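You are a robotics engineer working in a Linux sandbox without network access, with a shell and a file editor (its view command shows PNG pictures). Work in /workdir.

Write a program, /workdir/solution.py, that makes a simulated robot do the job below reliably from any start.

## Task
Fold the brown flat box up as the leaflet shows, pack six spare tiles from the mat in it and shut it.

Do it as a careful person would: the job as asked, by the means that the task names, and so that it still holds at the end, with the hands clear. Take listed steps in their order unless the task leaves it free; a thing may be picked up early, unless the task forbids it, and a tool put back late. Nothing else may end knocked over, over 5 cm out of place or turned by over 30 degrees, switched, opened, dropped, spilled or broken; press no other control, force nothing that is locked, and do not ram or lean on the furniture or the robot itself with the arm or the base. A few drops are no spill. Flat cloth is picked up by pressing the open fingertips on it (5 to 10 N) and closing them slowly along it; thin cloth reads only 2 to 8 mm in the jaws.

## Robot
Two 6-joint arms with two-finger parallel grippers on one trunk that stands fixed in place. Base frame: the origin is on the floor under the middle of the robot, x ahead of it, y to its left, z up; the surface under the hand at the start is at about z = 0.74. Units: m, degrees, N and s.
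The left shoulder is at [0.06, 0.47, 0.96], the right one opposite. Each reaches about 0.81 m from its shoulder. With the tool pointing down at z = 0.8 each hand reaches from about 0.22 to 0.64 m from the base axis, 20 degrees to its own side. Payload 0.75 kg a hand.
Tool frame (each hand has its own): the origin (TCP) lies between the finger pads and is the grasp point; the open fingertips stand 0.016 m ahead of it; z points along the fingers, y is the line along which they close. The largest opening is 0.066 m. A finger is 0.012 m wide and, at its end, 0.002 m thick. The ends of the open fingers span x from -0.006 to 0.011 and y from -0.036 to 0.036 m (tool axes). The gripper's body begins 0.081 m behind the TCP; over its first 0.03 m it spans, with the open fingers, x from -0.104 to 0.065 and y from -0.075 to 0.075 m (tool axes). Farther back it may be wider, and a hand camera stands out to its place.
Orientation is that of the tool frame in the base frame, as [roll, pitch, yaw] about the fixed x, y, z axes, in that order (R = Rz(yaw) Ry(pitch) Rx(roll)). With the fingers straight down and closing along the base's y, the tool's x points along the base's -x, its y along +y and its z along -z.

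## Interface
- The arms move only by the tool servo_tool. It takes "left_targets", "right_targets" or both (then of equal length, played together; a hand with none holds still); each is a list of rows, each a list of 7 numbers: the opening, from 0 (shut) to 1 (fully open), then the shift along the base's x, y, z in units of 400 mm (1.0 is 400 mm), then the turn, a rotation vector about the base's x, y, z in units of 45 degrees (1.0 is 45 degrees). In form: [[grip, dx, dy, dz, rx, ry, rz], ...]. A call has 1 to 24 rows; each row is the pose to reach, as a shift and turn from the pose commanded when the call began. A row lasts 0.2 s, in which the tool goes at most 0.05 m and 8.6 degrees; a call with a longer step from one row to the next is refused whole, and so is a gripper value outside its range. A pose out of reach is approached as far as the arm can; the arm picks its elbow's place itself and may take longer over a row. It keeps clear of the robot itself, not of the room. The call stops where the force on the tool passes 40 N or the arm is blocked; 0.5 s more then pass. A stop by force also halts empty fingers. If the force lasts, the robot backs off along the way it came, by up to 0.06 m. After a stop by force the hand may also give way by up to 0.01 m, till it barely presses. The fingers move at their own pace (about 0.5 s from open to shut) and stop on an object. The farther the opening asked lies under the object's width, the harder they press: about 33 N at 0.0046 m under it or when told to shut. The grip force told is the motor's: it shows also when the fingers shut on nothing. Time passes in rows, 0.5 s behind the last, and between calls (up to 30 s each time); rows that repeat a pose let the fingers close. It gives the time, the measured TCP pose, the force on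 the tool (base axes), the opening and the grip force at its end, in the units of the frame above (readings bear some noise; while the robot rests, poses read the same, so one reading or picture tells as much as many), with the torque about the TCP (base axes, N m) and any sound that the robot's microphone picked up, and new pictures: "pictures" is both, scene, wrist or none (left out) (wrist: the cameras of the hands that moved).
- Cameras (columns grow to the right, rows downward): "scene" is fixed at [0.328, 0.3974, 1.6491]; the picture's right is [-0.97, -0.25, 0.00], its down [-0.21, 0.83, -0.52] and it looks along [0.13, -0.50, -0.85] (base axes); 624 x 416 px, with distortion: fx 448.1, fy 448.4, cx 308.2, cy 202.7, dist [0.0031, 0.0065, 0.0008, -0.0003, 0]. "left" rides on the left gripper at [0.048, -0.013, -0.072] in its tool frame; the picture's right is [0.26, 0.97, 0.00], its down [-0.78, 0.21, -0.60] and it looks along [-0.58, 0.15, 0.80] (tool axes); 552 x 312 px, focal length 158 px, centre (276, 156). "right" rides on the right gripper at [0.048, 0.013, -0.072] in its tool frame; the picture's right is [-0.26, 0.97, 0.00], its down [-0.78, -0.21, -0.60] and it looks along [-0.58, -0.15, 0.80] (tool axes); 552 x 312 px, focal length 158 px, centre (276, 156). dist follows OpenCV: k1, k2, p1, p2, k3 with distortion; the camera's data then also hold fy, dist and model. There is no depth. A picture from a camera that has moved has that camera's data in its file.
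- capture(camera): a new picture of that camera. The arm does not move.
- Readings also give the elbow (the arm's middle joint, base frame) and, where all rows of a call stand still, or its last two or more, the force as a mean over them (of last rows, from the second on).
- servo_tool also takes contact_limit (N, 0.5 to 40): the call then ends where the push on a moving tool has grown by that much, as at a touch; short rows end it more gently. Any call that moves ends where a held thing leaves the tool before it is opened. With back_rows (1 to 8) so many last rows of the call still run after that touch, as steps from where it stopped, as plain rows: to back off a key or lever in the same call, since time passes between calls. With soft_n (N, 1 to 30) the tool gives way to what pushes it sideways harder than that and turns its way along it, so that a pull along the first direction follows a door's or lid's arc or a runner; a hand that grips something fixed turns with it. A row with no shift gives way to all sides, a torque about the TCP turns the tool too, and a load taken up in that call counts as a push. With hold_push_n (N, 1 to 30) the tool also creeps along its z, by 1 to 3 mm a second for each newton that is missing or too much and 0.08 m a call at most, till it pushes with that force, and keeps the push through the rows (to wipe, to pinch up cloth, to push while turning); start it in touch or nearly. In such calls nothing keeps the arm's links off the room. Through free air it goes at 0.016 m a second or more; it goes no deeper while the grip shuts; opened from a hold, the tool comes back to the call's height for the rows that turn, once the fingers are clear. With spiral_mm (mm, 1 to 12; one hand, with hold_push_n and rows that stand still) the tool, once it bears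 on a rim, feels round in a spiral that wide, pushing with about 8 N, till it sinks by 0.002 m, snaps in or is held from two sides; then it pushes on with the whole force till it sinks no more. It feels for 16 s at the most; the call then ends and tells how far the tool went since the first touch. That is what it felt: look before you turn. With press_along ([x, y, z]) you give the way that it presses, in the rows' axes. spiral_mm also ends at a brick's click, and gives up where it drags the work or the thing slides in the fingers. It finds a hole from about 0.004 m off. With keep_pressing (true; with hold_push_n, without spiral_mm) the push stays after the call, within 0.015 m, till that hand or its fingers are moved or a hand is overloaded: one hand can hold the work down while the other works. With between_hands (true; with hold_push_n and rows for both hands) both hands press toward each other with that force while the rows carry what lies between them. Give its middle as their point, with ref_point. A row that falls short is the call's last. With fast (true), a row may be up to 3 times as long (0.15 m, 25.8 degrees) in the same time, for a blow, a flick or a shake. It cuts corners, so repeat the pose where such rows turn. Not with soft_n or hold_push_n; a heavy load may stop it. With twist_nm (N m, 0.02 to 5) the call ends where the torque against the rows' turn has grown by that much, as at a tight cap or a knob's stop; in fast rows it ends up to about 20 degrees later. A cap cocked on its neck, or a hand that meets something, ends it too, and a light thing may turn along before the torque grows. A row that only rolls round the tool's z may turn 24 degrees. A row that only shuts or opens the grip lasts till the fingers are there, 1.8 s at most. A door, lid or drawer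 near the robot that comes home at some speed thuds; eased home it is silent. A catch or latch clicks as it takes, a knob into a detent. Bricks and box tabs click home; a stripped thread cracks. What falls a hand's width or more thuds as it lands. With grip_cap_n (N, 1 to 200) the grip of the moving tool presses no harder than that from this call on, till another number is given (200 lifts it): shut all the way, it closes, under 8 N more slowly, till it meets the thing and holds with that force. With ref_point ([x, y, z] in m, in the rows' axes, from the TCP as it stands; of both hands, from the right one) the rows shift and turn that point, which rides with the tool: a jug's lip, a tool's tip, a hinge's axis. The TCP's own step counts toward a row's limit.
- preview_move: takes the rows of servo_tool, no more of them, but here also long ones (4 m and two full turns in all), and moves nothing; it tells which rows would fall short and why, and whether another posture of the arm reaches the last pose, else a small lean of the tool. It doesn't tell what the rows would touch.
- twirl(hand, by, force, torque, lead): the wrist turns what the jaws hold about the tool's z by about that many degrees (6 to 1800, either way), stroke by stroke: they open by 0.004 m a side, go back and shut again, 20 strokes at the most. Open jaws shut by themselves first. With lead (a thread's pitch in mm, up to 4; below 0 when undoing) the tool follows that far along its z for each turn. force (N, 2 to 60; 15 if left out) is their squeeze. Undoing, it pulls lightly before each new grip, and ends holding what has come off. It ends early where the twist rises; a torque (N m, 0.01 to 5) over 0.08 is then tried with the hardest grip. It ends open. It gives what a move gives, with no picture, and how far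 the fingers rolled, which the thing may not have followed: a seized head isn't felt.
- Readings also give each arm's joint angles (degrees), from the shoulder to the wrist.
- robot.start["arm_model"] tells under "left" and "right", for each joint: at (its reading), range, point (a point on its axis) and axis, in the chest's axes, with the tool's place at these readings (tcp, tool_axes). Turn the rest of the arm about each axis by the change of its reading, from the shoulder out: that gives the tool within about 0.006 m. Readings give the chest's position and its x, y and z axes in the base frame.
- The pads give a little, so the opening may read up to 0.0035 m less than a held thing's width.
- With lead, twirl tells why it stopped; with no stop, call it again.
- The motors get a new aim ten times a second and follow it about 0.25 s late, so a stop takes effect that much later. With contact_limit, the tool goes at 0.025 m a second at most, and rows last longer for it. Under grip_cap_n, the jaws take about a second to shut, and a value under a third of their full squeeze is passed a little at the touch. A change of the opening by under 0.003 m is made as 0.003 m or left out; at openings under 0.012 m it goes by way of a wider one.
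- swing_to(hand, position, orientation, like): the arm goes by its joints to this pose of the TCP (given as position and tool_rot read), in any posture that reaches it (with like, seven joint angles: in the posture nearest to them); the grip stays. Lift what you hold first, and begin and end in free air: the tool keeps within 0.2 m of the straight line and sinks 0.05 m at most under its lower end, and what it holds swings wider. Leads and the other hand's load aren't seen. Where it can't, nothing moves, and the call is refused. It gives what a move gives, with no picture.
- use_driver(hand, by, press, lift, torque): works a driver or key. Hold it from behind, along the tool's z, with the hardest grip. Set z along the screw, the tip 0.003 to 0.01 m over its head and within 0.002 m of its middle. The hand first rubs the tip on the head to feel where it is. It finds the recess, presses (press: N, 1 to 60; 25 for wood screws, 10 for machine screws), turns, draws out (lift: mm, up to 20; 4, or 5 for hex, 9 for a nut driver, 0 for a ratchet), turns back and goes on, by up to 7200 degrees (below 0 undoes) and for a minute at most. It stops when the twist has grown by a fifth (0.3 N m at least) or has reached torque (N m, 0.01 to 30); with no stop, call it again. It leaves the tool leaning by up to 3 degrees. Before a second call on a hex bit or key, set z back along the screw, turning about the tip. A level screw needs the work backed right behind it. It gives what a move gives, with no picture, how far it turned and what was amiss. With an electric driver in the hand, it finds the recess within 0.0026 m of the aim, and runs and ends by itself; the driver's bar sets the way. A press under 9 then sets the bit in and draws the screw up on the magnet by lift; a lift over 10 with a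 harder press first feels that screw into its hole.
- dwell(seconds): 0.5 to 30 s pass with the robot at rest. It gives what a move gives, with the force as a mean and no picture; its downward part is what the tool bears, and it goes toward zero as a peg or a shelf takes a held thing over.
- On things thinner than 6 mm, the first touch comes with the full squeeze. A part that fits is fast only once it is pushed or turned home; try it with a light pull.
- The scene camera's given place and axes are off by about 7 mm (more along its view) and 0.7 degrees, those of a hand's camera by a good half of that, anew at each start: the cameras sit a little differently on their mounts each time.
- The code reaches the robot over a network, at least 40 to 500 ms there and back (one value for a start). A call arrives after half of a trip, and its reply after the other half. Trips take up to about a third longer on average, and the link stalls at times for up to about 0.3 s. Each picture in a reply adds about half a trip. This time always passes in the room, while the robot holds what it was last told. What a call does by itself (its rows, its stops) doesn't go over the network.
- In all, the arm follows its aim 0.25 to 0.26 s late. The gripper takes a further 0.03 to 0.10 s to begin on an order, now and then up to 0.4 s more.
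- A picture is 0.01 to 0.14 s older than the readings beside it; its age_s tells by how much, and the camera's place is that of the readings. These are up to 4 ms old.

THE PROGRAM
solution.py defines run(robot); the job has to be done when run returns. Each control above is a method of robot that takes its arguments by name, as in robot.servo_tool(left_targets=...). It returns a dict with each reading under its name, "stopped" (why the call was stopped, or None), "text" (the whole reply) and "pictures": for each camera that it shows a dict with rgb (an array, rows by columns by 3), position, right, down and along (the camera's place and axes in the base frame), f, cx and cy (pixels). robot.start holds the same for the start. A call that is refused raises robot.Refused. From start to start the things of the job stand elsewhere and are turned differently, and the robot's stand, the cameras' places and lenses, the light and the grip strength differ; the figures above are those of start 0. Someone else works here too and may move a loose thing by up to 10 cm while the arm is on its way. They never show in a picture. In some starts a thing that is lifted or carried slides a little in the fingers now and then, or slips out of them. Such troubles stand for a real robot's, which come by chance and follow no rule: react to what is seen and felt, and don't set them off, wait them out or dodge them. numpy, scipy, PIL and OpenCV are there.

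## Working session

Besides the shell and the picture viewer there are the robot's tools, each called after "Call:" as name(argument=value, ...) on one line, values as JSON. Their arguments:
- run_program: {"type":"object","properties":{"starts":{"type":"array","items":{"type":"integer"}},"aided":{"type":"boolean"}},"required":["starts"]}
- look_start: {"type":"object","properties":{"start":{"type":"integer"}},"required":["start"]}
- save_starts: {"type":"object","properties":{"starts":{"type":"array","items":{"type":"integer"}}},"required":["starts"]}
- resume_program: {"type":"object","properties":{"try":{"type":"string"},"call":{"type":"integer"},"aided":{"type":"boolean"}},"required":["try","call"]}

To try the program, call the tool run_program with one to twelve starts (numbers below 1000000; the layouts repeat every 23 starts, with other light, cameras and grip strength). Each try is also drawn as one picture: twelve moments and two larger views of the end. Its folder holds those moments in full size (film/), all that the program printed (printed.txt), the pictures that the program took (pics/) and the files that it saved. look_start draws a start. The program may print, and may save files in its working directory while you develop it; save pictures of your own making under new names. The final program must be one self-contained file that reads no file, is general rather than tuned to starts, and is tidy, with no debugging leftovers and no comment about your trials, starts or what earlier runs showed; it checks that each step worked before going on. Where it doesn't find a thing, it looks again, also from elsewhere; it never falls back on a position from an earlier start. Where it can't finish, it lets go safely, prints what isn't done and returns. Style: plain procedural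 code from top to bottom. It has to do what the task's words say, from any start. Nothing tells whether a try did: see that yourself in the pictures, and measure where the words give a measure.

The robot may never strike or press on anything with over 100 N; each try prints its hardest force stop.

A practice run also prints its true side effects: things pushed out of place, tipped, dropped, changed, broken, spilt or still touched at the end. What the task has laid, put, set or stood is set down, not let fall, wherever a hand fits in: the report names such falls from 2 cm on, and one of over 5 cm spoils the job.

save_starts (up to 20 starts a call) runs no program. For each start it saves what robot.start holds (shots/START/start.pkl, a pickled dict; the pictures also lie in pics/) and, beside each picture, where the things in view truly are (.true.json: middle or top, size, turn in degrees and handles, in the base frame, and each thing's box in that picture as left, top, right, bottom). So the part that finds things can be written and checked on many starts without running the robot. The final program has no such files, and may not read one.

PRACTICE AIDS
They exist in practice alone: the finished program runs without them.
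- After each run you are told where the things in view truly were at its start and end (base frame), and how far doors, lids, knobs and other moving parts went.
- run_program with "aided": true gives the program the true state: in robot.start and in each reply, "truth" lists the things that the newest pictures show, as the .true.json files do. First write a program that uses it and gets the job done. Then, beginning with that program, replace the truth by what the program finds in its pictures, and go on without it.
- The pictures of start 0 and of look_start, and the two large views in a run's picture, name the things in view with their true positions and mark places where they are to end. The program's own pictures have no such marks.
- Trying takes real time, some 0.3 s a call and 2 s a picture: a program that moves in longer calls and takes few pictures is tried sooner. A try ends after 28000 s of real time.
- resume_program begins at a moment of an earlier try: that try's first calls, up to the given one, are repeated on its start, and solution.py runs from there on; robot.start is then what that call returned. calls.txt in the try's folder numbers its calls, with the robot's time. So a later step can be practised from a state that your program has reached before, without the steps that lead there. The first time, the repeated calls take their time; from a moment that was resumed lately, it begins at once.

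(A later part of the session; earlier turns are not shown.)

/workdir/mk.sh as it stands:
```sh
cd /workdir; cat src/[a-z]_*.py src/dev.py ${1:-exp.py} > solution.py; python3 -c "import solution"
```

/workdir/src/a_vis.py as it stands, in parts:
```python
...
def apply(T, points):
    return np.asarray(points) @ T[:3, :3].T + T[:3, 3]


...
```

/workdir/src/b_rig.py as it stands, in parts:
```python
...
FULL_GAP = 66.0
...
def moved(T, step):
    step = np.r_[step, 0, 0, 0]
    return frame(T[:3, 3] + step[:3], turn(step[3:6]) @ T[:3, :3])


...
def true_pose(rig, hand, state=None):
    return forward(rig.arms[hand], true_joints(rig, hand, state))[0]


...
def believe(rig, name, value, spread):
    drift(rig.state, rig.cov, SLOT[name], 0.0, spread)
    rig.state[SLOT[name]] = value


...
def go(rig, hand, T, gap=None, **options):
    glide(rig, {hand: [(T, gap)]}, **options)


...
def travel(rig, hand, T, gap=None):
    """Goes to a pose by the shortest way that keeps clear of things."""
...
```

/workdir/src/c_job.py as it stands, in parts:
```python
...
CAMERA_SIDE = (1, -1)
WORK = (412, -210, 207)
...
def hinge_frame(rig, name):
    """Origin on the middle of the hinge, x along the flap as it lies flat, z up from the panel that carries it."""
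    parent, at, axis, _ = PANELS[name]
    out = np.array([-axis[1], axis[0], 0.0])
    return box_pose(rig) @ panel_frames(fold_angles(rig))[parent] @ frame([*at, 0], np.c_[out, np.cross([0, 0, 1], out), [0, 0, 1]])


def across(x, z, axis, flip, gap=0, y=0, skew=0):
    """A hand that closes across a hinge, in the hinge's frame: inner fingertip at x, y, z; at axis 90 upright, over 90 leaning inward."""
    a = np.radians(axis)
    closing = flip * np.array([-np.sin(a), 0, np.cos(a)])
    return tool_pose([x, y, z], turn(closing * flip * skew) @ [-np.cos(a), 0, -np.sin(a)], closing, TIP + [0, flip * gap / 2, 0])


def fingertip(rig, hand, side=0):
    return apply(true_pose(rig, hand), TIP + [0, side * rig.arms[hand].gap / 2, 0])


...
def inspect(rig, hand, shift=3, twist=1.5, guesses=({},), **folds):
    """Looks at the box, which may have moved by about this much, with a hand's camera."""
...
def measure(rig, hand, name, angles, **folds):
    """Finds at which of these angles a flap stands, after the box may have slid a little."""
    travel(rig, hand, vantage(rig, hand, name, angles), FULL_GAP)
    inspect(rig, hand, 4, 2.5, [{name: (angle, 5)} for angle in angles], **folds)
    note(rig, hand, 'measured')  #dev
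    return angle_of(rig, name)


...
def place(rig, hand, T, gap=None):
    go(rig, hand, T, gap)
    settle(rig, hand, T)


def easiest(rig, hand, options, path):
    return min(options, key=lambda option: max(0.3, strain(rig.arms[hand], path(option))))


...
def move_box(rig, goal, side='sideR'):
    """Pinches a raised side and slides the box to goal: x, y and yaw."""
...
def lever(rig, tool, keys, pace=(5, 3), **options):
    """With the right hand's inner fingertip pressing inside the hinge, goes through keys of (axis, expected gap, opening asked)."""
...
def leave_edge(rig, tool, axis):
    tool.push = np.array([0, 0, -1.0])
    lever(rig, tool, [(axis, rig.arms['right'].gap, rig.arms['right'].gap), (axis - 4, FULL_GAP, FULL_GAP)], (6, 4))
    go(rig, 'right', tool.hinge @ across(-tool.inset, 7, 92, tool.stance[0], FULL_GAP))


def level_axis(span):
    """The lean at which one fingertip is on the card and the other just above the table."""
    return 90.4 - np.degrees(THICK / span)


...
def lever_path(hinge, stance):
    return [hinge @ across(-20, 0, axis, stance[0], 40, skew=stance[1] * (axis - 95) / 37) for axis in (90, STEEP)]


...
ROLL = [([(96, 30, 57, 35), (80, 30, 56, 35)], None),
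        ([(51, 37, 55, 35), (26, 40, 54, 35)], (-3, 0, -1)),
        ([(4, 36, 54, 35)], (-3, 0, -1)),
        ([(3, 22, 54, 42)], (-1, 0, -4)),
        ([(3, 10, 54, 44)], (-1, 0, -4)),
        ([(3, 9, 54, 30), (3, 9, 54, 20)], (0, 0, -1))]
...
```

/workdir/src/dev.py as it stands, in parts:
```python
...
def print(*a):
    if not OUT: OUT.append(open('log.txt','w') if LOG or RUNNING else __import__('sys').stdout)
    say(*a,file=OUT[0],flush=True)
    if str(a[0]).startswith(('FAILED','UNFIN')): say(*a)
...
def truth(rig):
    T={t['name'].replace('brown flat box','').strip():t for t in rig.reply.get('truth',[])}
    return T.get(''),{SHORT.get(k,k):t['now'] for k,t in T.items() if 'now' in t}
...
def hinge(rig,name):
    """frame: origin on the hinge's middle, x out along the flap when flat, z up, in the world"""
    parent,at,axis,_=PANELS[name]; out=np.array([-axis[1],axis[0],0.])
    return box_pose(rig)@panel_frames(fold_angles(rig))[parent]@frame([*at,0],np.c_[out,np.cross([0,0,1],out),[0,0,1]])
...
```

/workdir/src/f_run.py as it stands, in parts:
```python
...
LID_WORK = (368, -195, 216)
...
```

```bash
cd /workdir && cat src/dev.py && sed -n 1,110p src/a_vis.py
```

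```text
# ---- dev
import pickle
np.set_printoptions(precision=1,suppress=True,linewidth=170)
LOG=[]; RESUME=None
import builtins; say=builtins.print; OUT=[]
def print(*a):
    if not OUT: OUT.append(open('log.txt','w') if LOG or RUNNING else __import__('sys').stdout)
    say(*a,file=OUT[0],flush=True)
    if str(a[0]).startswith(('FAILED','UNFIN')): say(*a)
RUNNING=[]
SHORT={'right side':'sideR','left side':'sideL','right front ear':'fearR','left front ear':'fearL','right back ear':'bearR','left back ear':'bearL','front wall':'front','wall top':'rim','inner wall':'inner','back wall':'back','lid':'lid','lid flap':'tuck','right lid wing':'wingR','left lid wing':'wingL'}
def truth(rig):
    T={t['name'].replace('brown flat box','').strip():t for t in rig.reply.get('truth',[])}
    return T.get(''),{SHORT.get(k,k):t['now'] for k,t in T.items() if 'now' in t}
def cheat(rig,s=2):
    b,a=truth(rig)
    believe(rig,'box',[b['centre'][0]*1000,b['centre'][1]*1000,740,0,0,b['yaw']],[s,s,.2,.03,.03,s/3])
def tipof(rig,h,s=0):
    return apply(np.linalg.inv(box_pose(rig))@true_pose(rig,h),TIP+[0,s*rig.arms[h].gap/2,0])
def show(rig,h,tag=''):
    b,a=truth(rig); r=rig.reply
    print(rig.robot.n,tag,'F',rig.arms[h].force@box_pose(rig)[:3,:3],'gap %.1f/%.0f'%(rig.arms[h].gap,r[h+'_grasp_force']),'tips',tipof(rig,h,1),tipof(rig,h,-1),
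          ' '.join('%s=%.0f'%(k,v) for k,v in a.items() if abs(v)>.6),
          ('box',(np.array(b['centre'])*1000-rig.state[:3]).round().tolist(),round((b['yaw']-rig.state[5]+180)%360-180),b['tilt']) if b else '')
class Spy:
    def __init__(s,robot): s.r=robot; s.start=robot.start; s.n=0; s.Refused=robot.Refused; s.rig=None
    def __getattr__(s,name):
        def f(**k):
            r=getattr(s.r,name)(**k); s.n+=1
            ex=[l for l in r['text'].split('\n') if not l.startswith(('left_','right_','chest','t:','left joints','right joints','stops so'))]
            if ex and name!='capture': print('  call',s.n,' | '.join(ex)[:260])
            g=s.rig
            LOG.append(dict(n=s.n,name=name,k=k,r=r,state=g.state.copy(),cov=g.cov.astype(np.float32) if r.get('pictures') else None,arms={h:dict(command=a.command,aim=a.aim,lag=a.lag,trail=a.trail.copy(),grip=a.grip) for h,a in g.arms.items()}))
            return r
        return f
DEBUG=[]; FIX=True; _best_of=best_of
def best_of(rig,guesses,pictures):
    del DEBUG[:]; before=rig.state.copy(),rig.cov.copy(); ok=_best_of(rig,guesses,pictures)
    if rig.robot is None or not LOG: return ok
    e=LOG[-1]; rig.reply={**rig.reply,'truth':e['r'].get('truth',[])}; b,a=truth(rig); top=max(DEBUG,key=lambda d:d[0])
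    e.update(after=rig.state.copy(),fit=top[2],truth=(b,a),guesses=guesses); bad=[]
    if len(guesses)>1 and 'box' not in guesses[0]:
        k=next(iter(guesses[0])); alt=max([d for d in DEBUG if abs(d[1][SLOT[k]]-top[1][SLOT[k]])>9],key=lambda d:d[0],default=top)
        print('   SEE',rig.robot.n,k,'true',a.get(k),'best %.0f(%.1f) alt %.0f(%.1f)'%(top[1][SLOT[k]],top[0],alt[1][SLOT[k]],alt[0]))
    if not ok: print('   NOFIT',rig.robot.n,top[2])
    for k,v in a.items():
        if k in SLOT and abs(v-rig.state[SLOT[k]])>8 and rig.cov[SLOT[k],SLOT[k]]>.05 and ok:
            print('   FIX',rig.robot.n,k,round(v),round(rig.state[SLOT[k]]))
            if FIX: believe(rig,k,v,3)
    if ok and b and 'box' not in guesses[0] and (np.linalg.norm(np.array(b['centre'][:2])*1000-rig.state[:2])>22 or abs((b['yaw']-rig.state[5]+180)%360-180)>6):
        print('   FIX box',rig.robot.n,np.array(b['centre'][:2])*1000-rig.state[:2],(b['yaw']-rig.state[5]+180)%360-180,top[2])
    return ok
def steps(rig,a=0,b=99):
    for i,(name,step,*args) in list(enumerate(STEPS))[a:b]:
        mark(rig,'STEP %d %s t%.0f'%(i,name,rig.reply['t'])); amiss=attempt(rig,step,*args,tries=TRIES)
        if amiss: print('FAILED',name,amiss); break
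    mark(rig,'t%.0f'%rig.reply['t']); attempt(rig,stand_clear)
TRIES=3
def run(robot):
    spy=Spy(robot); RUNNING.append(1)
    if RESUME:
        import glob
        rig=pickle.load(open(glob.glob('/workdir/runs/%s*/mark%d.pkl'%RESUME)[0],'rb')); rig.robot=spy; spy.n=RESUME[1]; rig.__dict__.setdefault('packed',[])
    else: rig=set_up(spy)
    spy.rig=rig
    try: experiment(rig)
    except Unfinished as e: print('UNFINISHED',e)
    finally:
        for e in LOG:
            for p in e['r'].get('pictures',{}).values(): p.pop('prepared',None)
        mark(rig,'end'); pickle.dump((robot.start,LOG,rig.state,rig.cov),open('log.pkl','wb'))
def lean(azim,tilt,roll=0): return turn([0,0,azim])@turn([0,-tilt,0])@DOWN@turn([0,0,roll])
def pose(point,z,y,at=TIP):
    z=unit(z); y=unit(np.asarray(y,float)-z*(z@y)); R=np.c_[np.cross(y,z),y,z]
    return frame(np.asarray(point,float)-R@at,R)
def hinge(rig,name):
    """frame: origin on the hinge's middle, x out along the flap when flat, z up, in the world"""
    parent,at,axis,_=PANELS[name]; out=np.array([-axis[1],axis[0],0.])
    return box_pose(rig)@panel_frames(fold_angles(rig))[parent]@frame([*at,0],np.c_[out,np.cross([0,0,1],out),[0,0,1]])
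def hp(x,z,axis,flip,gap=0,y=0):
    """hand in hinge frame; axis = angle of the hand's back from the flat flap's direction; tip at gap/2 toward the inside"""
    a=np.radians(axis); return pose([x,y,z],[-np.cos(a),0,-np.sin(a)],flip*np.array([-np.sin(a),0,np.cos(a)]),TIP+[0,flip*gap/2,0])
def mark(rig,tag=''):
    r=rig.robot; rig.robot=None; pickle.dump(rig,open('mark%d.pkl'%r.n,'wb')); rig.robot=r; tag is None or print('MARK',r.n,tag)
def note(rig,h,tag=''):
    if tag not in ('lean','shut','clamped','tipped','pinched','rolled','gripped','lowered'): mark(rig,None)
    b,a=truth(rig); r=rig.reply; e=fold_angles(rig)
    print(rig.robot.n,'t%.0f'%r['t'],tag,'F',(rig.arms[h].force@box_pose(rig)[:3,:3]).round().astype(int),'gap %.1f/%.0f'%(rig.arms[h].gap,r[h+'_grasp_force']),'tip',tipof(rig,h).round().astype(int),
          ' '.join('%s=%.0f(%.0f)'%(k,v,e[k]) for k,v in a.items() if k in e and (abs(v)>1.5 or abs(e[k])>3) and (abs(v-SEEN.get(k,(0,0))[0])>2 or abs(e[k]-SEEN.get(k,(0,0))[1])>2)),
          'box%s%+d t%s'%((np.array(b['centre'][:2])*1000-rig.state[:2]).round().astype(int),round((b['yaw']-rig.state[5]+180)%360-180),b['tilt']) if b else '')
    SEEN.update({k:(v,e[k]) for k,v in a.items() if k in e})
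SEEN={}
def begin(rig):
    cheat(rig)
    for k in HANDS: see_fingers(rig,k,rig.robot.start['pictures'][k])
    park(rig,'left')
def tilenote(rig,laid,slot):
    B=np.linalg.inv(box_pose(rig)); T=[apply(B,np.array(t['centre'])*1000).round().astype(int).tolist() for t in LOG[-1]['r'].get('truth',[]) if 'tile' in t['name']]
    print(rig.robot.n,'slot',slot,'seen',None if laid is None else apply(B,[*laid[:2],0])[:2].round(),'true',[t for t in T if abs(t[0])<110 and abs(t[1])<80]); mark(rig,None)
def look2(rig,cams=('scene',)):
    T={}
    for cam in cams:
        look(rig,cam); T.update({t['name']:t for t in LOG[-1]['r'].get('truth',[])})
    rig.reply={**rig.reply,'truth':list(T.values())}
import cv2
import numpy as np
from scipy.ndimage import gaussian_filter1d
from scipy.spatial.transform import Rotation

MM = 0.001
THICK = 3.0


def turn(vector):
    return Rotation.from_rotvec(np.radians(vector)).as_matrix()


def frame(place=(0, 0, 0), axes=None):
    T = np.eye(4)
    T[:3, 3] = place
    if axes is not None:
        T[:3, :3] = axes
    return T


def apply(T, points):
    return np.asarray(points) @ T[:3, :3].T + T[:3, 3]


def mirrored(half):
    return half + [(-x, y) for x, y in half[::-1]]


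# name: parent, hinge point, hinge axis, outline (mm, on the flat blank)
PANELS = {
    'base': (None, None, None, mirrored([(101.5, -74), (101.5, 74)])),
    'front': ('base', (0, -74), (-1, 0), mirrored([(101.5, -117.2), (101.5, -74)])),
    'rim': ('front', (0, -117.2), (-1, 0), mirrored([(97.5, -124), (97.5, -117.2)])),
    'inner': ('rim', (0, -124), (-1, 0), mirrored([(95.5, -165), (97.5, -124)])),
    'back': ('base', (0, 74), (1, 0), mirrored([(101.5, 74), (101.5, 117.3)])),
    'lid': ('back', (0, 117.3), (1, 0), mirrored([(96.9, 117.3), (96.9, 255.3)])),
    'tuck': ('lid', (0, 255.3), (1, 0), mirrored([(93, 255.3), (81, 289.5)])),
}
for _s, _n in ((1, 'R'), (-1, 'L')):
    for _k, _p, _at, _ax, _o in (
            ('side', 'base', (101.5, 0), (0, -_s), [(101.5, -70.7), (145, -70.7), (145, 70.7), (101.5, 70.7)]),
            ('fear', 'side' + _n, (124, -70.7), (-1, 0), [(104.7, -125), (133, -125), (142, -107), (142, -70.7), (104.7, -70.7)]),
            ('bear', 'side' + _n, (124, 70.7), (1, 0), [(105, 70.7), (143.5, 70.7), (143.5, 101), (133, 120.5), (105, 120.5)]),
            ('wing', 'lid', (96.9, 186), (0, -_s), [(96.9, 123), (105, 126.5), (115, 137), (124.5, 152), (130, 163), (130, 235), (96.9, 249)])):
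        PANELS[_k + _n] = (_p, (_s * _at[0], _at[1]), _ax, [(_s * x, y) for x, y in _o][::_s])
NAMES = list(PANELS)


def panel_frames(angles):
    """Each panel's frame in the box frame (mm; origin on the table under the middle of the base)."""
    out = {}
    for name, (parent, at, axis, _) in PANELS.items():
        if parent is None:
            out[name] = frame((0, 0, THICK / 2))
        else:
            R = turn(np.array([*axis, 0.0]) * angles.get(name, 0.0))
            out[name] = out[parent] @ frame(np.array([*at, 0]) - R @ [*at, 0], R)
    return out


def on_hinge(name, point):
    parent, at, axis, outline = PANELS[name]
    if parent is None:
        return False
    along = np.array(outline) @ axis
    off = (np.array(outline) - at) @ (axis[1], -axis[0])
    span = along[np.abs(off) < 0.1]
    return abs((point - at) @ (axis[1], -axis[0])) < 0.1 and span.min() <= point @ axis <= span.max()


def build_pieces(length=14.0):
    rows = []
    for index, (name, (parent, at, axis, outline)) in enumerate(PANELS.items()):
        corners = np.array(outline, float)
        for a, b in zip(corners, np.roll(corners, -1, 0)):
            size = np.linalg.norm(b - a)
            count = int(round(size / length))
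            for k in range(count):
                middle = a + (b - a) * (k + 0.5) / count
                if any(on_hinge(c, middle) for c in PANELS if PANELS[c][0] == name):
                    continue
                way = (b - a) / size
                rows.append([index, on_hinge(name, middle), *middle, *way, 0.4 * size / count])
    return np.array(rows)


PIECES = build_pieces()


def project(picture, local):
    """Pixels of points given in the camera's frame."""
    depth = np.maximum(local[..., 2], 1e-3)
    x, y = local[..., 0] / depth, local[..., 1] / depth
    if picture.get('dist') is not None:
        k1, k2, p1, p2, k3 = picture['dist']
        r = np.minimum(x * x + y * y, 2.0)
        s = 1 + k1 * r + k2 * r * r + k3 * r ** 3
        x, y = x * s + 2 * p1 * x * y + p2 * (r + 2 * x * x), y * s + p1 * (r + 2 * y * y) + 2 * p2 * x * y
    return np.stack([picture['cx'] + picture['f'] * x, picture['cy'] + picture.get('fy', picture['f']) * y], -1) - 0.5


def camera_frame(picture):
    axes = Rotation.from_matrix(np.c_[picture['right'], picture['down'], picture['along']]).as_matrix()
    return frame(np.array(picture['position']) / MM, axes)


def clear_of_robot(picture):
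    """Where the picture shows something other than the black robot."""
    soft = cv2.GaussianBlur(picture['rgb'].astype(np.float32), (0, 0), 1.2) + 3
```

```bash
cd /workdir && for s in 24 28 42; do echo == $s; awk '/STEP 5/,/STEP 6/' runs/072_start$s/log.txt | grep -v "^  call" | cut -c1-150 | head -42; done
```

```text
== 24
== 28
== 42awk: fatal: cannot open file `runs/072_start24/log.txt' for reading: No such file or directory
awk: fatal: cannot open file `runs/072_start28/log.txt' for reading: No such file or directory
awk: fatal: cannot open file `runs/072_start42/log.txt' for reading: No such file or directory
```

```bash
cd /workdir && for s in 24 28 31 42; do echo == $s; grep -E "MARK" runs/072_start$s/log.txt | cut -c1-80; grep -E "tipped" runs/072_start$s/log.txt | cut -c1-110 | head -9; done
```

```text
== 24
== 28
== 31
== 42grep: runs/072_start24/log.txt: No such file or directory
grep: runs/072_start24/log.txt: No such file or directory
grep: runs/072_start28/log.txt: No such file or directory
grep: runs/072_start28/log.txt: No such file or directory
grep: runs/072_start31/log.txt: No such file or directory
grep: runs/072_start31/log.txt: No such file or directory
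grep: runs/072_start42/log.txt: No such file or directory
grep: runs/072_start42/log.txt: No such file or directory
```

```bash
cd /workdir && for s in 24 28; do echo == $s; awk '/STEP 5/,/STEP 6/' runs/072_start$s/printed.txt | grep -v "^  call" | cut -c1-130 | head -24; done; for s in 24 28 31 42; do echo == $s; grep -E "MARK" runs/072_start$s/printed.txt | cut -c1-60 | tr '\n' ';'; echo; done
```

```text
== 24
MARK 299 STEP 5 creasing the top of the front wall t522
312 t540 shut F [-3 -2 18] gap 57.8/7 tip [   1 -137    2] rim=0(10) box[-2 -3]+1 t0
314 t543 clamped F [ -5 -11  22] gap 57.4/17 tip [   1 -135    2]  box[ 0 -5]+1 t0
315 t545 tipped F [ 3 -9 29] gap 56.1/14 tip [   2 -132   12] inner=13(0) rim=13(10) box[ 1 -5]+1 t0
316 t547 tipped F [ 5 -3 25] gap 44.2/0 tip [   2 -126   15] rim=0(10) inner=3(0) box[ 2 -7]+1 t0
   SEE 323 rim true 0.3 best -1(31.9) alt 56(15.7)
323 t556 measured F [-2 -1 -2] gap 66.0/0 tip [  13 -192   66]  box[-2 -5]+0 t0
332 t571 shut F [-2  0 18] gap 57.4/6 tip [   1 -136    2] rim=0(10) box[-3 -5]+0 t0
334 t574 clamped F [ -2 -11  22] gap 57.0/17 tip [   1 -134    2]  box[-1 -6]+1 t0
335 t576 tipped F [  1 -10  25] gap 55.5/13 tip [   3 -131   11] inner=17(1) rim=11(10) box[-1 -6]+1 t0
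336 t578 tipped F [ 4 -6 24] gap 48.1/8 tip [   3 -130   16] inner=30(1) rim=15(10) box[ 0 -7]+1 t0
340 t590 shut F [ 0 -1 17] gap 53.7/6 tip [   2 -133    4] inner=9(1) rim=2(10) box[ 1 -8]+1 t0
341 t592 lean F [-2 -7 19] gap 52.8/4 tip [   3 -131    8] inner=17(1) rim=6(10) box[ 3 -9]+1 t0
342 t593 lean F [ 1 -6 17] gap 51.6/4 tip [   2 -128   13] inner=25(1) rim=12(10) box[ 3 -9]+2 t0
343 t595 lean F [ 7  0 22] gap 49.5/3 tip [   2 -125   17] inner=35(1) rim=16(10) box[ 3 -9]+2 t0
344 t596 lean F [ 9  0 23] gap 49.9/0 tip [   2 -122   21] rim=2(10) inner=13(1) box[ 3 -9]+2 t0
   SEE 349 rim true 1.6 best 7(27.9) alt 16(26.4)
349 t604 measured F [5 2 1] gap 65.7/0 tip [  14 -192   67] inner=13(5) rim=2(7) box[ 0 -5]+0 t0
356 t617 shut F [-7 -1 18] gap 55.6/7 tip [   1 -135    2] rim=2(10) box[-1 -5]+0 t0
358 t620 clamped F [-3 -8 22] gap 54.0/14 tip [   2 -133    2] inner=16(7) box[-1 -6]+0 t0
359 t623 tipped F [ -5 -10  24] gap 48.4/7 tip [   3 -131   10] inner=32(7) rim=11(10) box[ 0 -7]+1 t0
360 t624 tipped F [ 2 -6 24] gap 45.3/5 tip [   3 -127   16] inner=49(7) rim=14(10) box[ 0 -7]+1 t0
364 t632 shut F [-1  1 20] gap 51.3/9 tip [   2 -132    3] inner=21(7) rim=3(10) box[ 1 -7]+1 t0
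365 t634 lean F [-3 -8 16] gap 49.8/5 tip [   2 -130    8] inner=31(7) rim=6(10) box[ 3 -8]+1 t0
== 28
MARK 279 STEP 5 creasing the top of the front wall t514
290 t532 shut F [-6 -4 16] gap 55.7/9 tip [   0 -137    2] rim=1(10) fearL=83(83) box[-1  2]+0 t0
292 t535 clamped F [ -4 -10  22] gap 52.3/15 tip [   2 -131    2]  box[ 3 -4]+1 t0
293 t538 tipped F [ -2 -10  28] gap 51.2/15 tip [   2 -130   11] inner=12(0) rim=12(10) box[ 3 -4]+1 t0
294 t540 tipped F [ 1 -7 25] gap 45.6/8 tip [   2 -129   16] inner=19(0) rim=18(10) box[ 3 -5]+1 t0
298 t548 shut F [ 0  2 21] gap 48.8/6 tip [   1 -132    4] inner=3(0) rim=3(10) box[ 4 -6]+1 t0
299 t550 lean F [-4 -9 15] gap 48.2/8 tip [   2 -128    8] inner=9(0) rim=9(10) box[ 7 -7]+2 t0
300 t552 lean F [-2 -7 18] gap 47.6/7 tip [   2 -127   13] inner=15(0) rim=15(10) box[ 7 -7]+2 t0
301 t553 lean F [ 4 -2 20] gap 46.0/4 tip [   2 -125   17] inner=20(0) rim=22(10) box[ 7 -7]+2 t0
302 t555 lean F [ 5 -1 24] gap 50.6/0 tip [   2 -124   22] rim=5(10) inner=4(0) box[ 7 -7]+2 t0
   SEE 308 rim true 4.9 best 7(24.3) alt 53(14.8)
308 t564 measured F [5 3 1] gap 66.0/0 tip [  15 -197   67] rim=5(7) box[1 0]+1 t0
317 t579 shut F [-1 -1 18] gap 56.8/6 tip [   2 -137    2] rim=5(10) box[0 3]+1 t0
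319 t583 clamped F [ 1 -8 18] gap 50.5/9 tip [   3 -133    2]  box[ 4 -3]+1 t0
320 t585 tipped F [ -2 -12  29] gap 49.0/10 tip [   3 -131   10] inner=15(1) rim=16(10) box[ 4 -3]+1 t0
321 t587 tipped F [ 3 -7 27] gap 46.7/6 tip [   3 -128   16] inner=26(1) rim=23(10) box[ 4 -3]+1 t0
325 t595 shut F [-5 -1 19] gap 51.0/5 tip [   1 -132    4] inner=7(1) rim=6(10) box[ 6 -3]+1 t0
326 t597 lean F [-5 -9 18] gap 50.2/7 tip [   2 -130    8] inner=14(1) rim=12(10) box[ 7 -4]+2 t0
327 t598 lean F [-2 -7 15] gap 49.2/4 tip [   2 -127   13] inner=20(1) rim=18(10) box[ 7 -4]+2 t0
328 t600 lean F [ 3 -1 21] gap 47.2/4 tip [   2 -125   17] inner=26(1) rim=25(10) box[ 8 -4]+2 t0
329 t602 lean F [ 2 -4 21] gap 51.4/0 tip [   2 -123   22] rim=8(10) inner=9(1) box[ 8 -4]+2 t0
   SEE 335 rim true 7.8 best 7(25.6) alt 50(14.6)
335 t610 measured F [3 1 0] gap 66.0/0 tip [  17 -196   67] inner=9(8) rim=8(7) box[1 0]+1 t0
343 t625 shut F [-4 -2 15] gap 53.6/6 tip [   1 -135    2] rim=8(10) box[1 1]+1 t0
== 24
MARK 0 STEP 0 finding the blank t0;MARK 18 STEP 1 raising the right side t19;MARK 102 STEP 2 raising the left side t162;MARK 221 STEP 3 folding the right ears in t367;MARK 257 STEP 4 folding the left ears in t444;MARK 299 STEP 5 creasing the top of the front wall t522;MARK 763 t1218;MARK 768 end;
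== 28
MARK 0 STEP 0 finding the blank t0;MARK 18 STEP 1 raising the right side t23;MARK 112 STEP 2 raising the left side t185;MARK 197 STEP 3 folding the right ears in t345;MARK 238 STEP 4 folding the left ears in t434;MARK 279 STEP 5 creasing the top of the front wall t514;MARK 656 STEP 6 rolling the front wall over t1130;MARK 836 t1384;MARK 847 end;
== 31
MARK 0 STEP 0 finding the blank t0;MARK 17 STEP 1 raising the right side t21;MARK 224 t386;MARK 229 end;
== 42
MARK 0 STEP 0 finding the blank t0;MARK 17 STEP 1 raising the right side t22;MARK 167 STEP 2 raising the left side t264;MARK 281 STEP 3 folding the right ears in t450;MARK 327 STEP 4 folding the left ears in t538;MARK 371 STEP 5 creasing the top of the front wall t618;MARK 484 STEP 6 rolling the front wall over t804;MARK 874 t1306;MARK 883 end;
```

```bash
cd /workdir
cat > exp.py <<'E'
RESUME=('072_start31',26)
def experiment(rig):
    arm=rig.arms['right']
    for name,length,cap,press,under,dl in (('sideR',43.5,24,26,4,-.8),('rim',47.8,24,26,4,-.8),('wingR',33.1,24,26,4,-.8),('tuck',34.2,24,26,4,-.8),('wingL',33.1,24,26,4,-.8),('sideL',43.5,24,26,4,-.8)):
      out=''
      try:
        if name=='wingR': move_box(rig,LID_WORK)
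        if name=='sideL': move_box(rig,WORK)
        stance=easiest(rig,'right',[(f,k) for k in (0,20,-20) for f in CAMERA_SIDE],lambda s: lever_path(hinge_frame(rig,name),s))
        pose=lambda inset,z,axis=90: hinge_frame(rig,name)@across(-inset,z,axis,stance[0],FULL_GAP)
        inset=min(26,61-length); level=level_axis(inset+length)+dl; span=inset+length
        travel(rig,'right',pose(inset,60,level),FULL_GAP); inspect(rig,'right',5,3)
        place(rig,'right',pose(inset,20,level)); inspect(rig,'right',1,.5); place(rig,'right',pose(inset,7,level))
        tool=SimpleNamespace(hinge=hinge_frame(rig,name),stance=stance,inset=inset,push=np.array([0,0,-10.]),press=16)
        H=np.linalg.inv(tool.hinge)
        def st():
            T=H@true_pose(rig,'right'); i=apply(H,fingertip(rig,'right',stance[0])); a=truth(rig)[1]
            f=arm.force@tool.hinge[:3,:3]
            return '[%.0f%s g%.1f/%.0f ax%.0f F%.0f,%.0f]'%(a.get(name,-99),'+%.0f'%a.get('inner',-99) if name=='rim' else '',arm.gap,rig.reply['right_grasp_force'],np.degrees(np.arctan2(-T[2,2],-T[0,2])),f[0],f[2])
        lever(rig,tool,[(level,66,66)],grip_cap_n=9)
        lever(rig,tool,[(level,span,span-3),(level,span,span-8)]); out+=st()
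        tool.press=press; tool.push+=[0,0,-7]
        g=arm.gap; lever(rig,tool,[(level+1,g,g-3)]); out+=st()
        axis=level+1
        for k in range(6):
            g=arm.gap; lever(rig,tool,[(axis,g,g-under),(axis+3.5,g,g-under)],grip_cap_n=cap); axis+=3.5; out+=st()
        tool.press=21
        for k in range(8):
            axis=min(134,axis+9); g=arm.gap
            lever(rig,tool,[(axis,max(0,g-3),g-9)],grip_cap_n=11 if axis<122 else 8); out+=st()
            if arm.gap<30: break
        print(name,out)
        leave_edge(rig,tool,axis); go(rig,'right',pose(inset,55)); believe(rig,name,10,10); print('   set',measure(rig,'right',name,range(0,100,11),**({'inner':9} if name=='rim' else {})))
      except Unfinished as e:
        print(name,out,e); go(rig,'right',moved(true_pose(rig,'right'),[0,0,40]),FULL_GAP)
E
sh mk.sh
```

```text
(no output)
```

Call:
resume_program(try="072_start31", call=26, aided=true)

```text
start 31: the program ran to its end; ended at 213 s after 94 calls; force stops 0; side effects: none; picture: runs/075_start31/film.png
truly, at the start (base frame, m): brown flat box middle [0.433, -0.313, 0.741], turned -142.0 degrees; spare tile middle [0.366, 0.091, 0.757], turned 16.0 degrees; brown flat box inside top [0.434, -0.314, 0.743], turned -142.0 degrees; spare tile middle [0.386, 0.008, 0.757], turned 18.0 degrees; spare tile middle [0.468, 0.028, 0.757], turned 8.0 degrees; spare tile middle [0.428, 0.193, 0.757], turned 9.0 degrees; spare tile middle [0.346, 0.174, 0.757], turned 11.0 degrees; spare tile middle [0.448, 0.111, 0.757], turned 21.0 degrees; brown flat box wall top middle [0.359, -0.218, 0.741], turned to -0.0 degrees (shut 90.0, open 0.0); brown flat box inner wall middle [0.344, -0.199, 0.741], turned to 0.0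 degrees (shut 90.0, open 0.0); brown flat box front wall middle [0.374, -0.237, 0.741], turned to -0.0 degrees (shut 90.0, open 0.0); mat middle [0.407, 0.101, 0.744], turned 14.0 degrees; brown flat box left front ear middle [0.47, -0.16, 0.741], turned to -0.0 degrees (shut 90.0, open 0.0); brown flat box right front ear middle [0.276, -0.312, 0.741], turned to -0.0 degrees (shut 90.0, open 0.0); brown flat box left side middle [0.53, -0.237, 0.741], turned to 0.0 degrees (shut 90.0, open 0.0); brown flat box right side middle [0.336, -0.389, 0.741], turned to 0.0 degrees (shut 90.0, open 0.0)
truly, at the end (base frame, m): brown flat box middle [0.399, -0.233, 0.742], turned -139.0 degrees; spare tile middle [0.366, 0.094, 0.757], turned 15.0 degrees; brown flat box inside top [0.4, -0.234, 0.743], turned -139.0 degrees; spare tile middle [0.386, 0.011, 0.757], turned 17.0 degrees; spare tile middle [0.467, 0.031, 0.757], turned 7.0 degrees; spare tile middle [0.428, 0.196, 0.757], turned 8.0 degrees; spare tile middle [0.346, 0.177, 0.757], turned 10.0 degrees; spare tile middle [0.448, 0.114, 0.757], turned 20.0 degrees; brown flat box right front ear middle [0.243, -0.238, 0.751], turned to 0.0 degrees (shut 90.0, open 0.0); brown flat box right side middle [0.307, -0.312, 0.751], turned to 25.8 degrees (shut 90.0, open 0.0); brown flat box front wall middle [0.336, -0.16, 0.742], turned to 0.0 degrees (shut 90.0, open 0.0); brown flat box wall top middle [0.32, -0.142, 0.743], turned to 17.5 degrees (shut 90.0, open 0.0); brown flat box inner wall middle [0.305, -0.124, 0.75], turned to -1.2 degrees (shut 90.0, open 0.0); brown flat box right back ear middle [0.37, -0.384, 0.751], turned to 0.0 degrees (shut 90.0, open 0.0); brown flat box back wall middle [0.461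, -0.305, 0.742], turned to -0.0 degrees (shut 90.0, open 0.0); brown flat box left front ear middle [0.428, -0.078, 0.742], turned to 0.1 degrees (shut 90.0, open 0.0)
truly, parts that move: brown flat box wall top turns from 90 (shut) to 0 (open) degrees: -0 at the start, -0 to 38.1 on the way, 17.5 at the end; brown flat box inner wall turns from 90 (shut) to 0 (open) degrees: 0 at the start, -1.2 to 14.3 on the way, -1.2 at the end; brown flat box front wall turns from 90 (shut) to 0 (open) degrees: -0 at the start, -0.1 to 0.1 on the way, 0 at the end; brown flat box left front ear turns from 90 (shut) to 0 (open) degrees: -0 at the start, -0 to 0.1 on the way, 0.1 at the end; brown flat box right front ear turns from 90 (shut) to 0 (open) degrees: -0 at the start, -0 to -0 on the way, 0 at the end; brown flat box left side turns from 90 (shut) to 0 (open) degrees: 0 at the start, 0 to 0 on the way, 0 at the end; brown flat box right side turns from 90 (shut) to 0 (open) degrees: 0 at the start, 0 to 61.2 on the way, 25.8 at the end; brown flat box back wall turns from 90 (shut) to 0 (open) degrees: 0 at the start, 0 to 0 on the way, -0 at the end
```

```bash
cd /workdir && cut -c1-700 runs/075*/log.txt
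```

```text
sideR [0 g55.9/7 ax87 F10,23][1 g55.9/8 ax88 F15,26][6 g55.5/13 ax92 F9,22][11 g55.5/12 ax95 F8,22][15 g54.7/11 ax99 F9,24][20 g54.3/10 ax102 F8,24][24 g54.0/8 ax106 F9,23][29 g53.6/7 ax109 F8,24][41 g51.7/8 ax119 F9,25][52 g49.8/6 ax127 F9,22][61 g48.3/7 ax135 F12,25][61 g48.3/6 ax135 F11,27][61 g47.9/6 ax135 F11,24][61 g47.9/5 ax135 F10,25][61 g47.9/6 ax135 F11,23][61 g47.9/6 ax135 F8,23]
   SEE 59 sideR true 32.9 best 35(39.6) alt -22(33.2)
59 t104 measured F [-3  0 -2] gap 66.1/0 tip [135 -97  68] sideR=33(35) box[-2  6]+1 t0
   set 35.20206132030734
rim [0+0 g56.6/10 ax87 F3,17][1+0 g56.6/9 ax88 F4,23][3+3 g56.2/13 ax91 F3,25][6+5 g56.2/12 ax95 F3,26][8+7 g55.9/11 ax98 F4,24][10+9 g55.5/11 ax102 F4,26][12+11 g55.1/10 ax105 F4,25][14+13 g54.7/7 ax108 F4,21][23+14 g50.5/8 ax118 F8,20][31+14 g48.3/6 ax127 F7,26][38+14 g47.1/6 ax134 F7,27][38+14 g47.1/6 ax134 F8,25][38+14 g47.1/6 ax134 F8,25][38+14 g47.1/7 ax134 F7,23][38+14 g47.1/6 ax134 F7,24][38+14 g47.1/5 ax134 F6,26]
   SEE 89 rim true 17.5 best 15(52.1) alt 25(50.9)
89 t157 measured F [-4 -3 -1] gap 65.4/0 tip [  84 -207   68] rim=18(15) box[-2  3]+0 t0
   set 15.082924567746572
   NOFIT 100 (80, 0.424447845836551)
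   NOFIT 101 (82, 0.3785909979915324)
wingR  the box was lost from sight
   NOFIT 105 (53, 0.42960813154870264)
   NOFIT 106 (53, 0.4331087850616175)
tuck  the box was lost from sight
   NOFIT 112 (77, 0.3902565876432285)
   NOFIT 113 (76, 0.3949216223745273)
wingL  the box was lost from sight
   NOFIT 118 (76, 0.39112792652268386)
   NOFIT 119 (76, 0.40357540635822936)
sideL  the box was lost from sight
MARK 120 end
```

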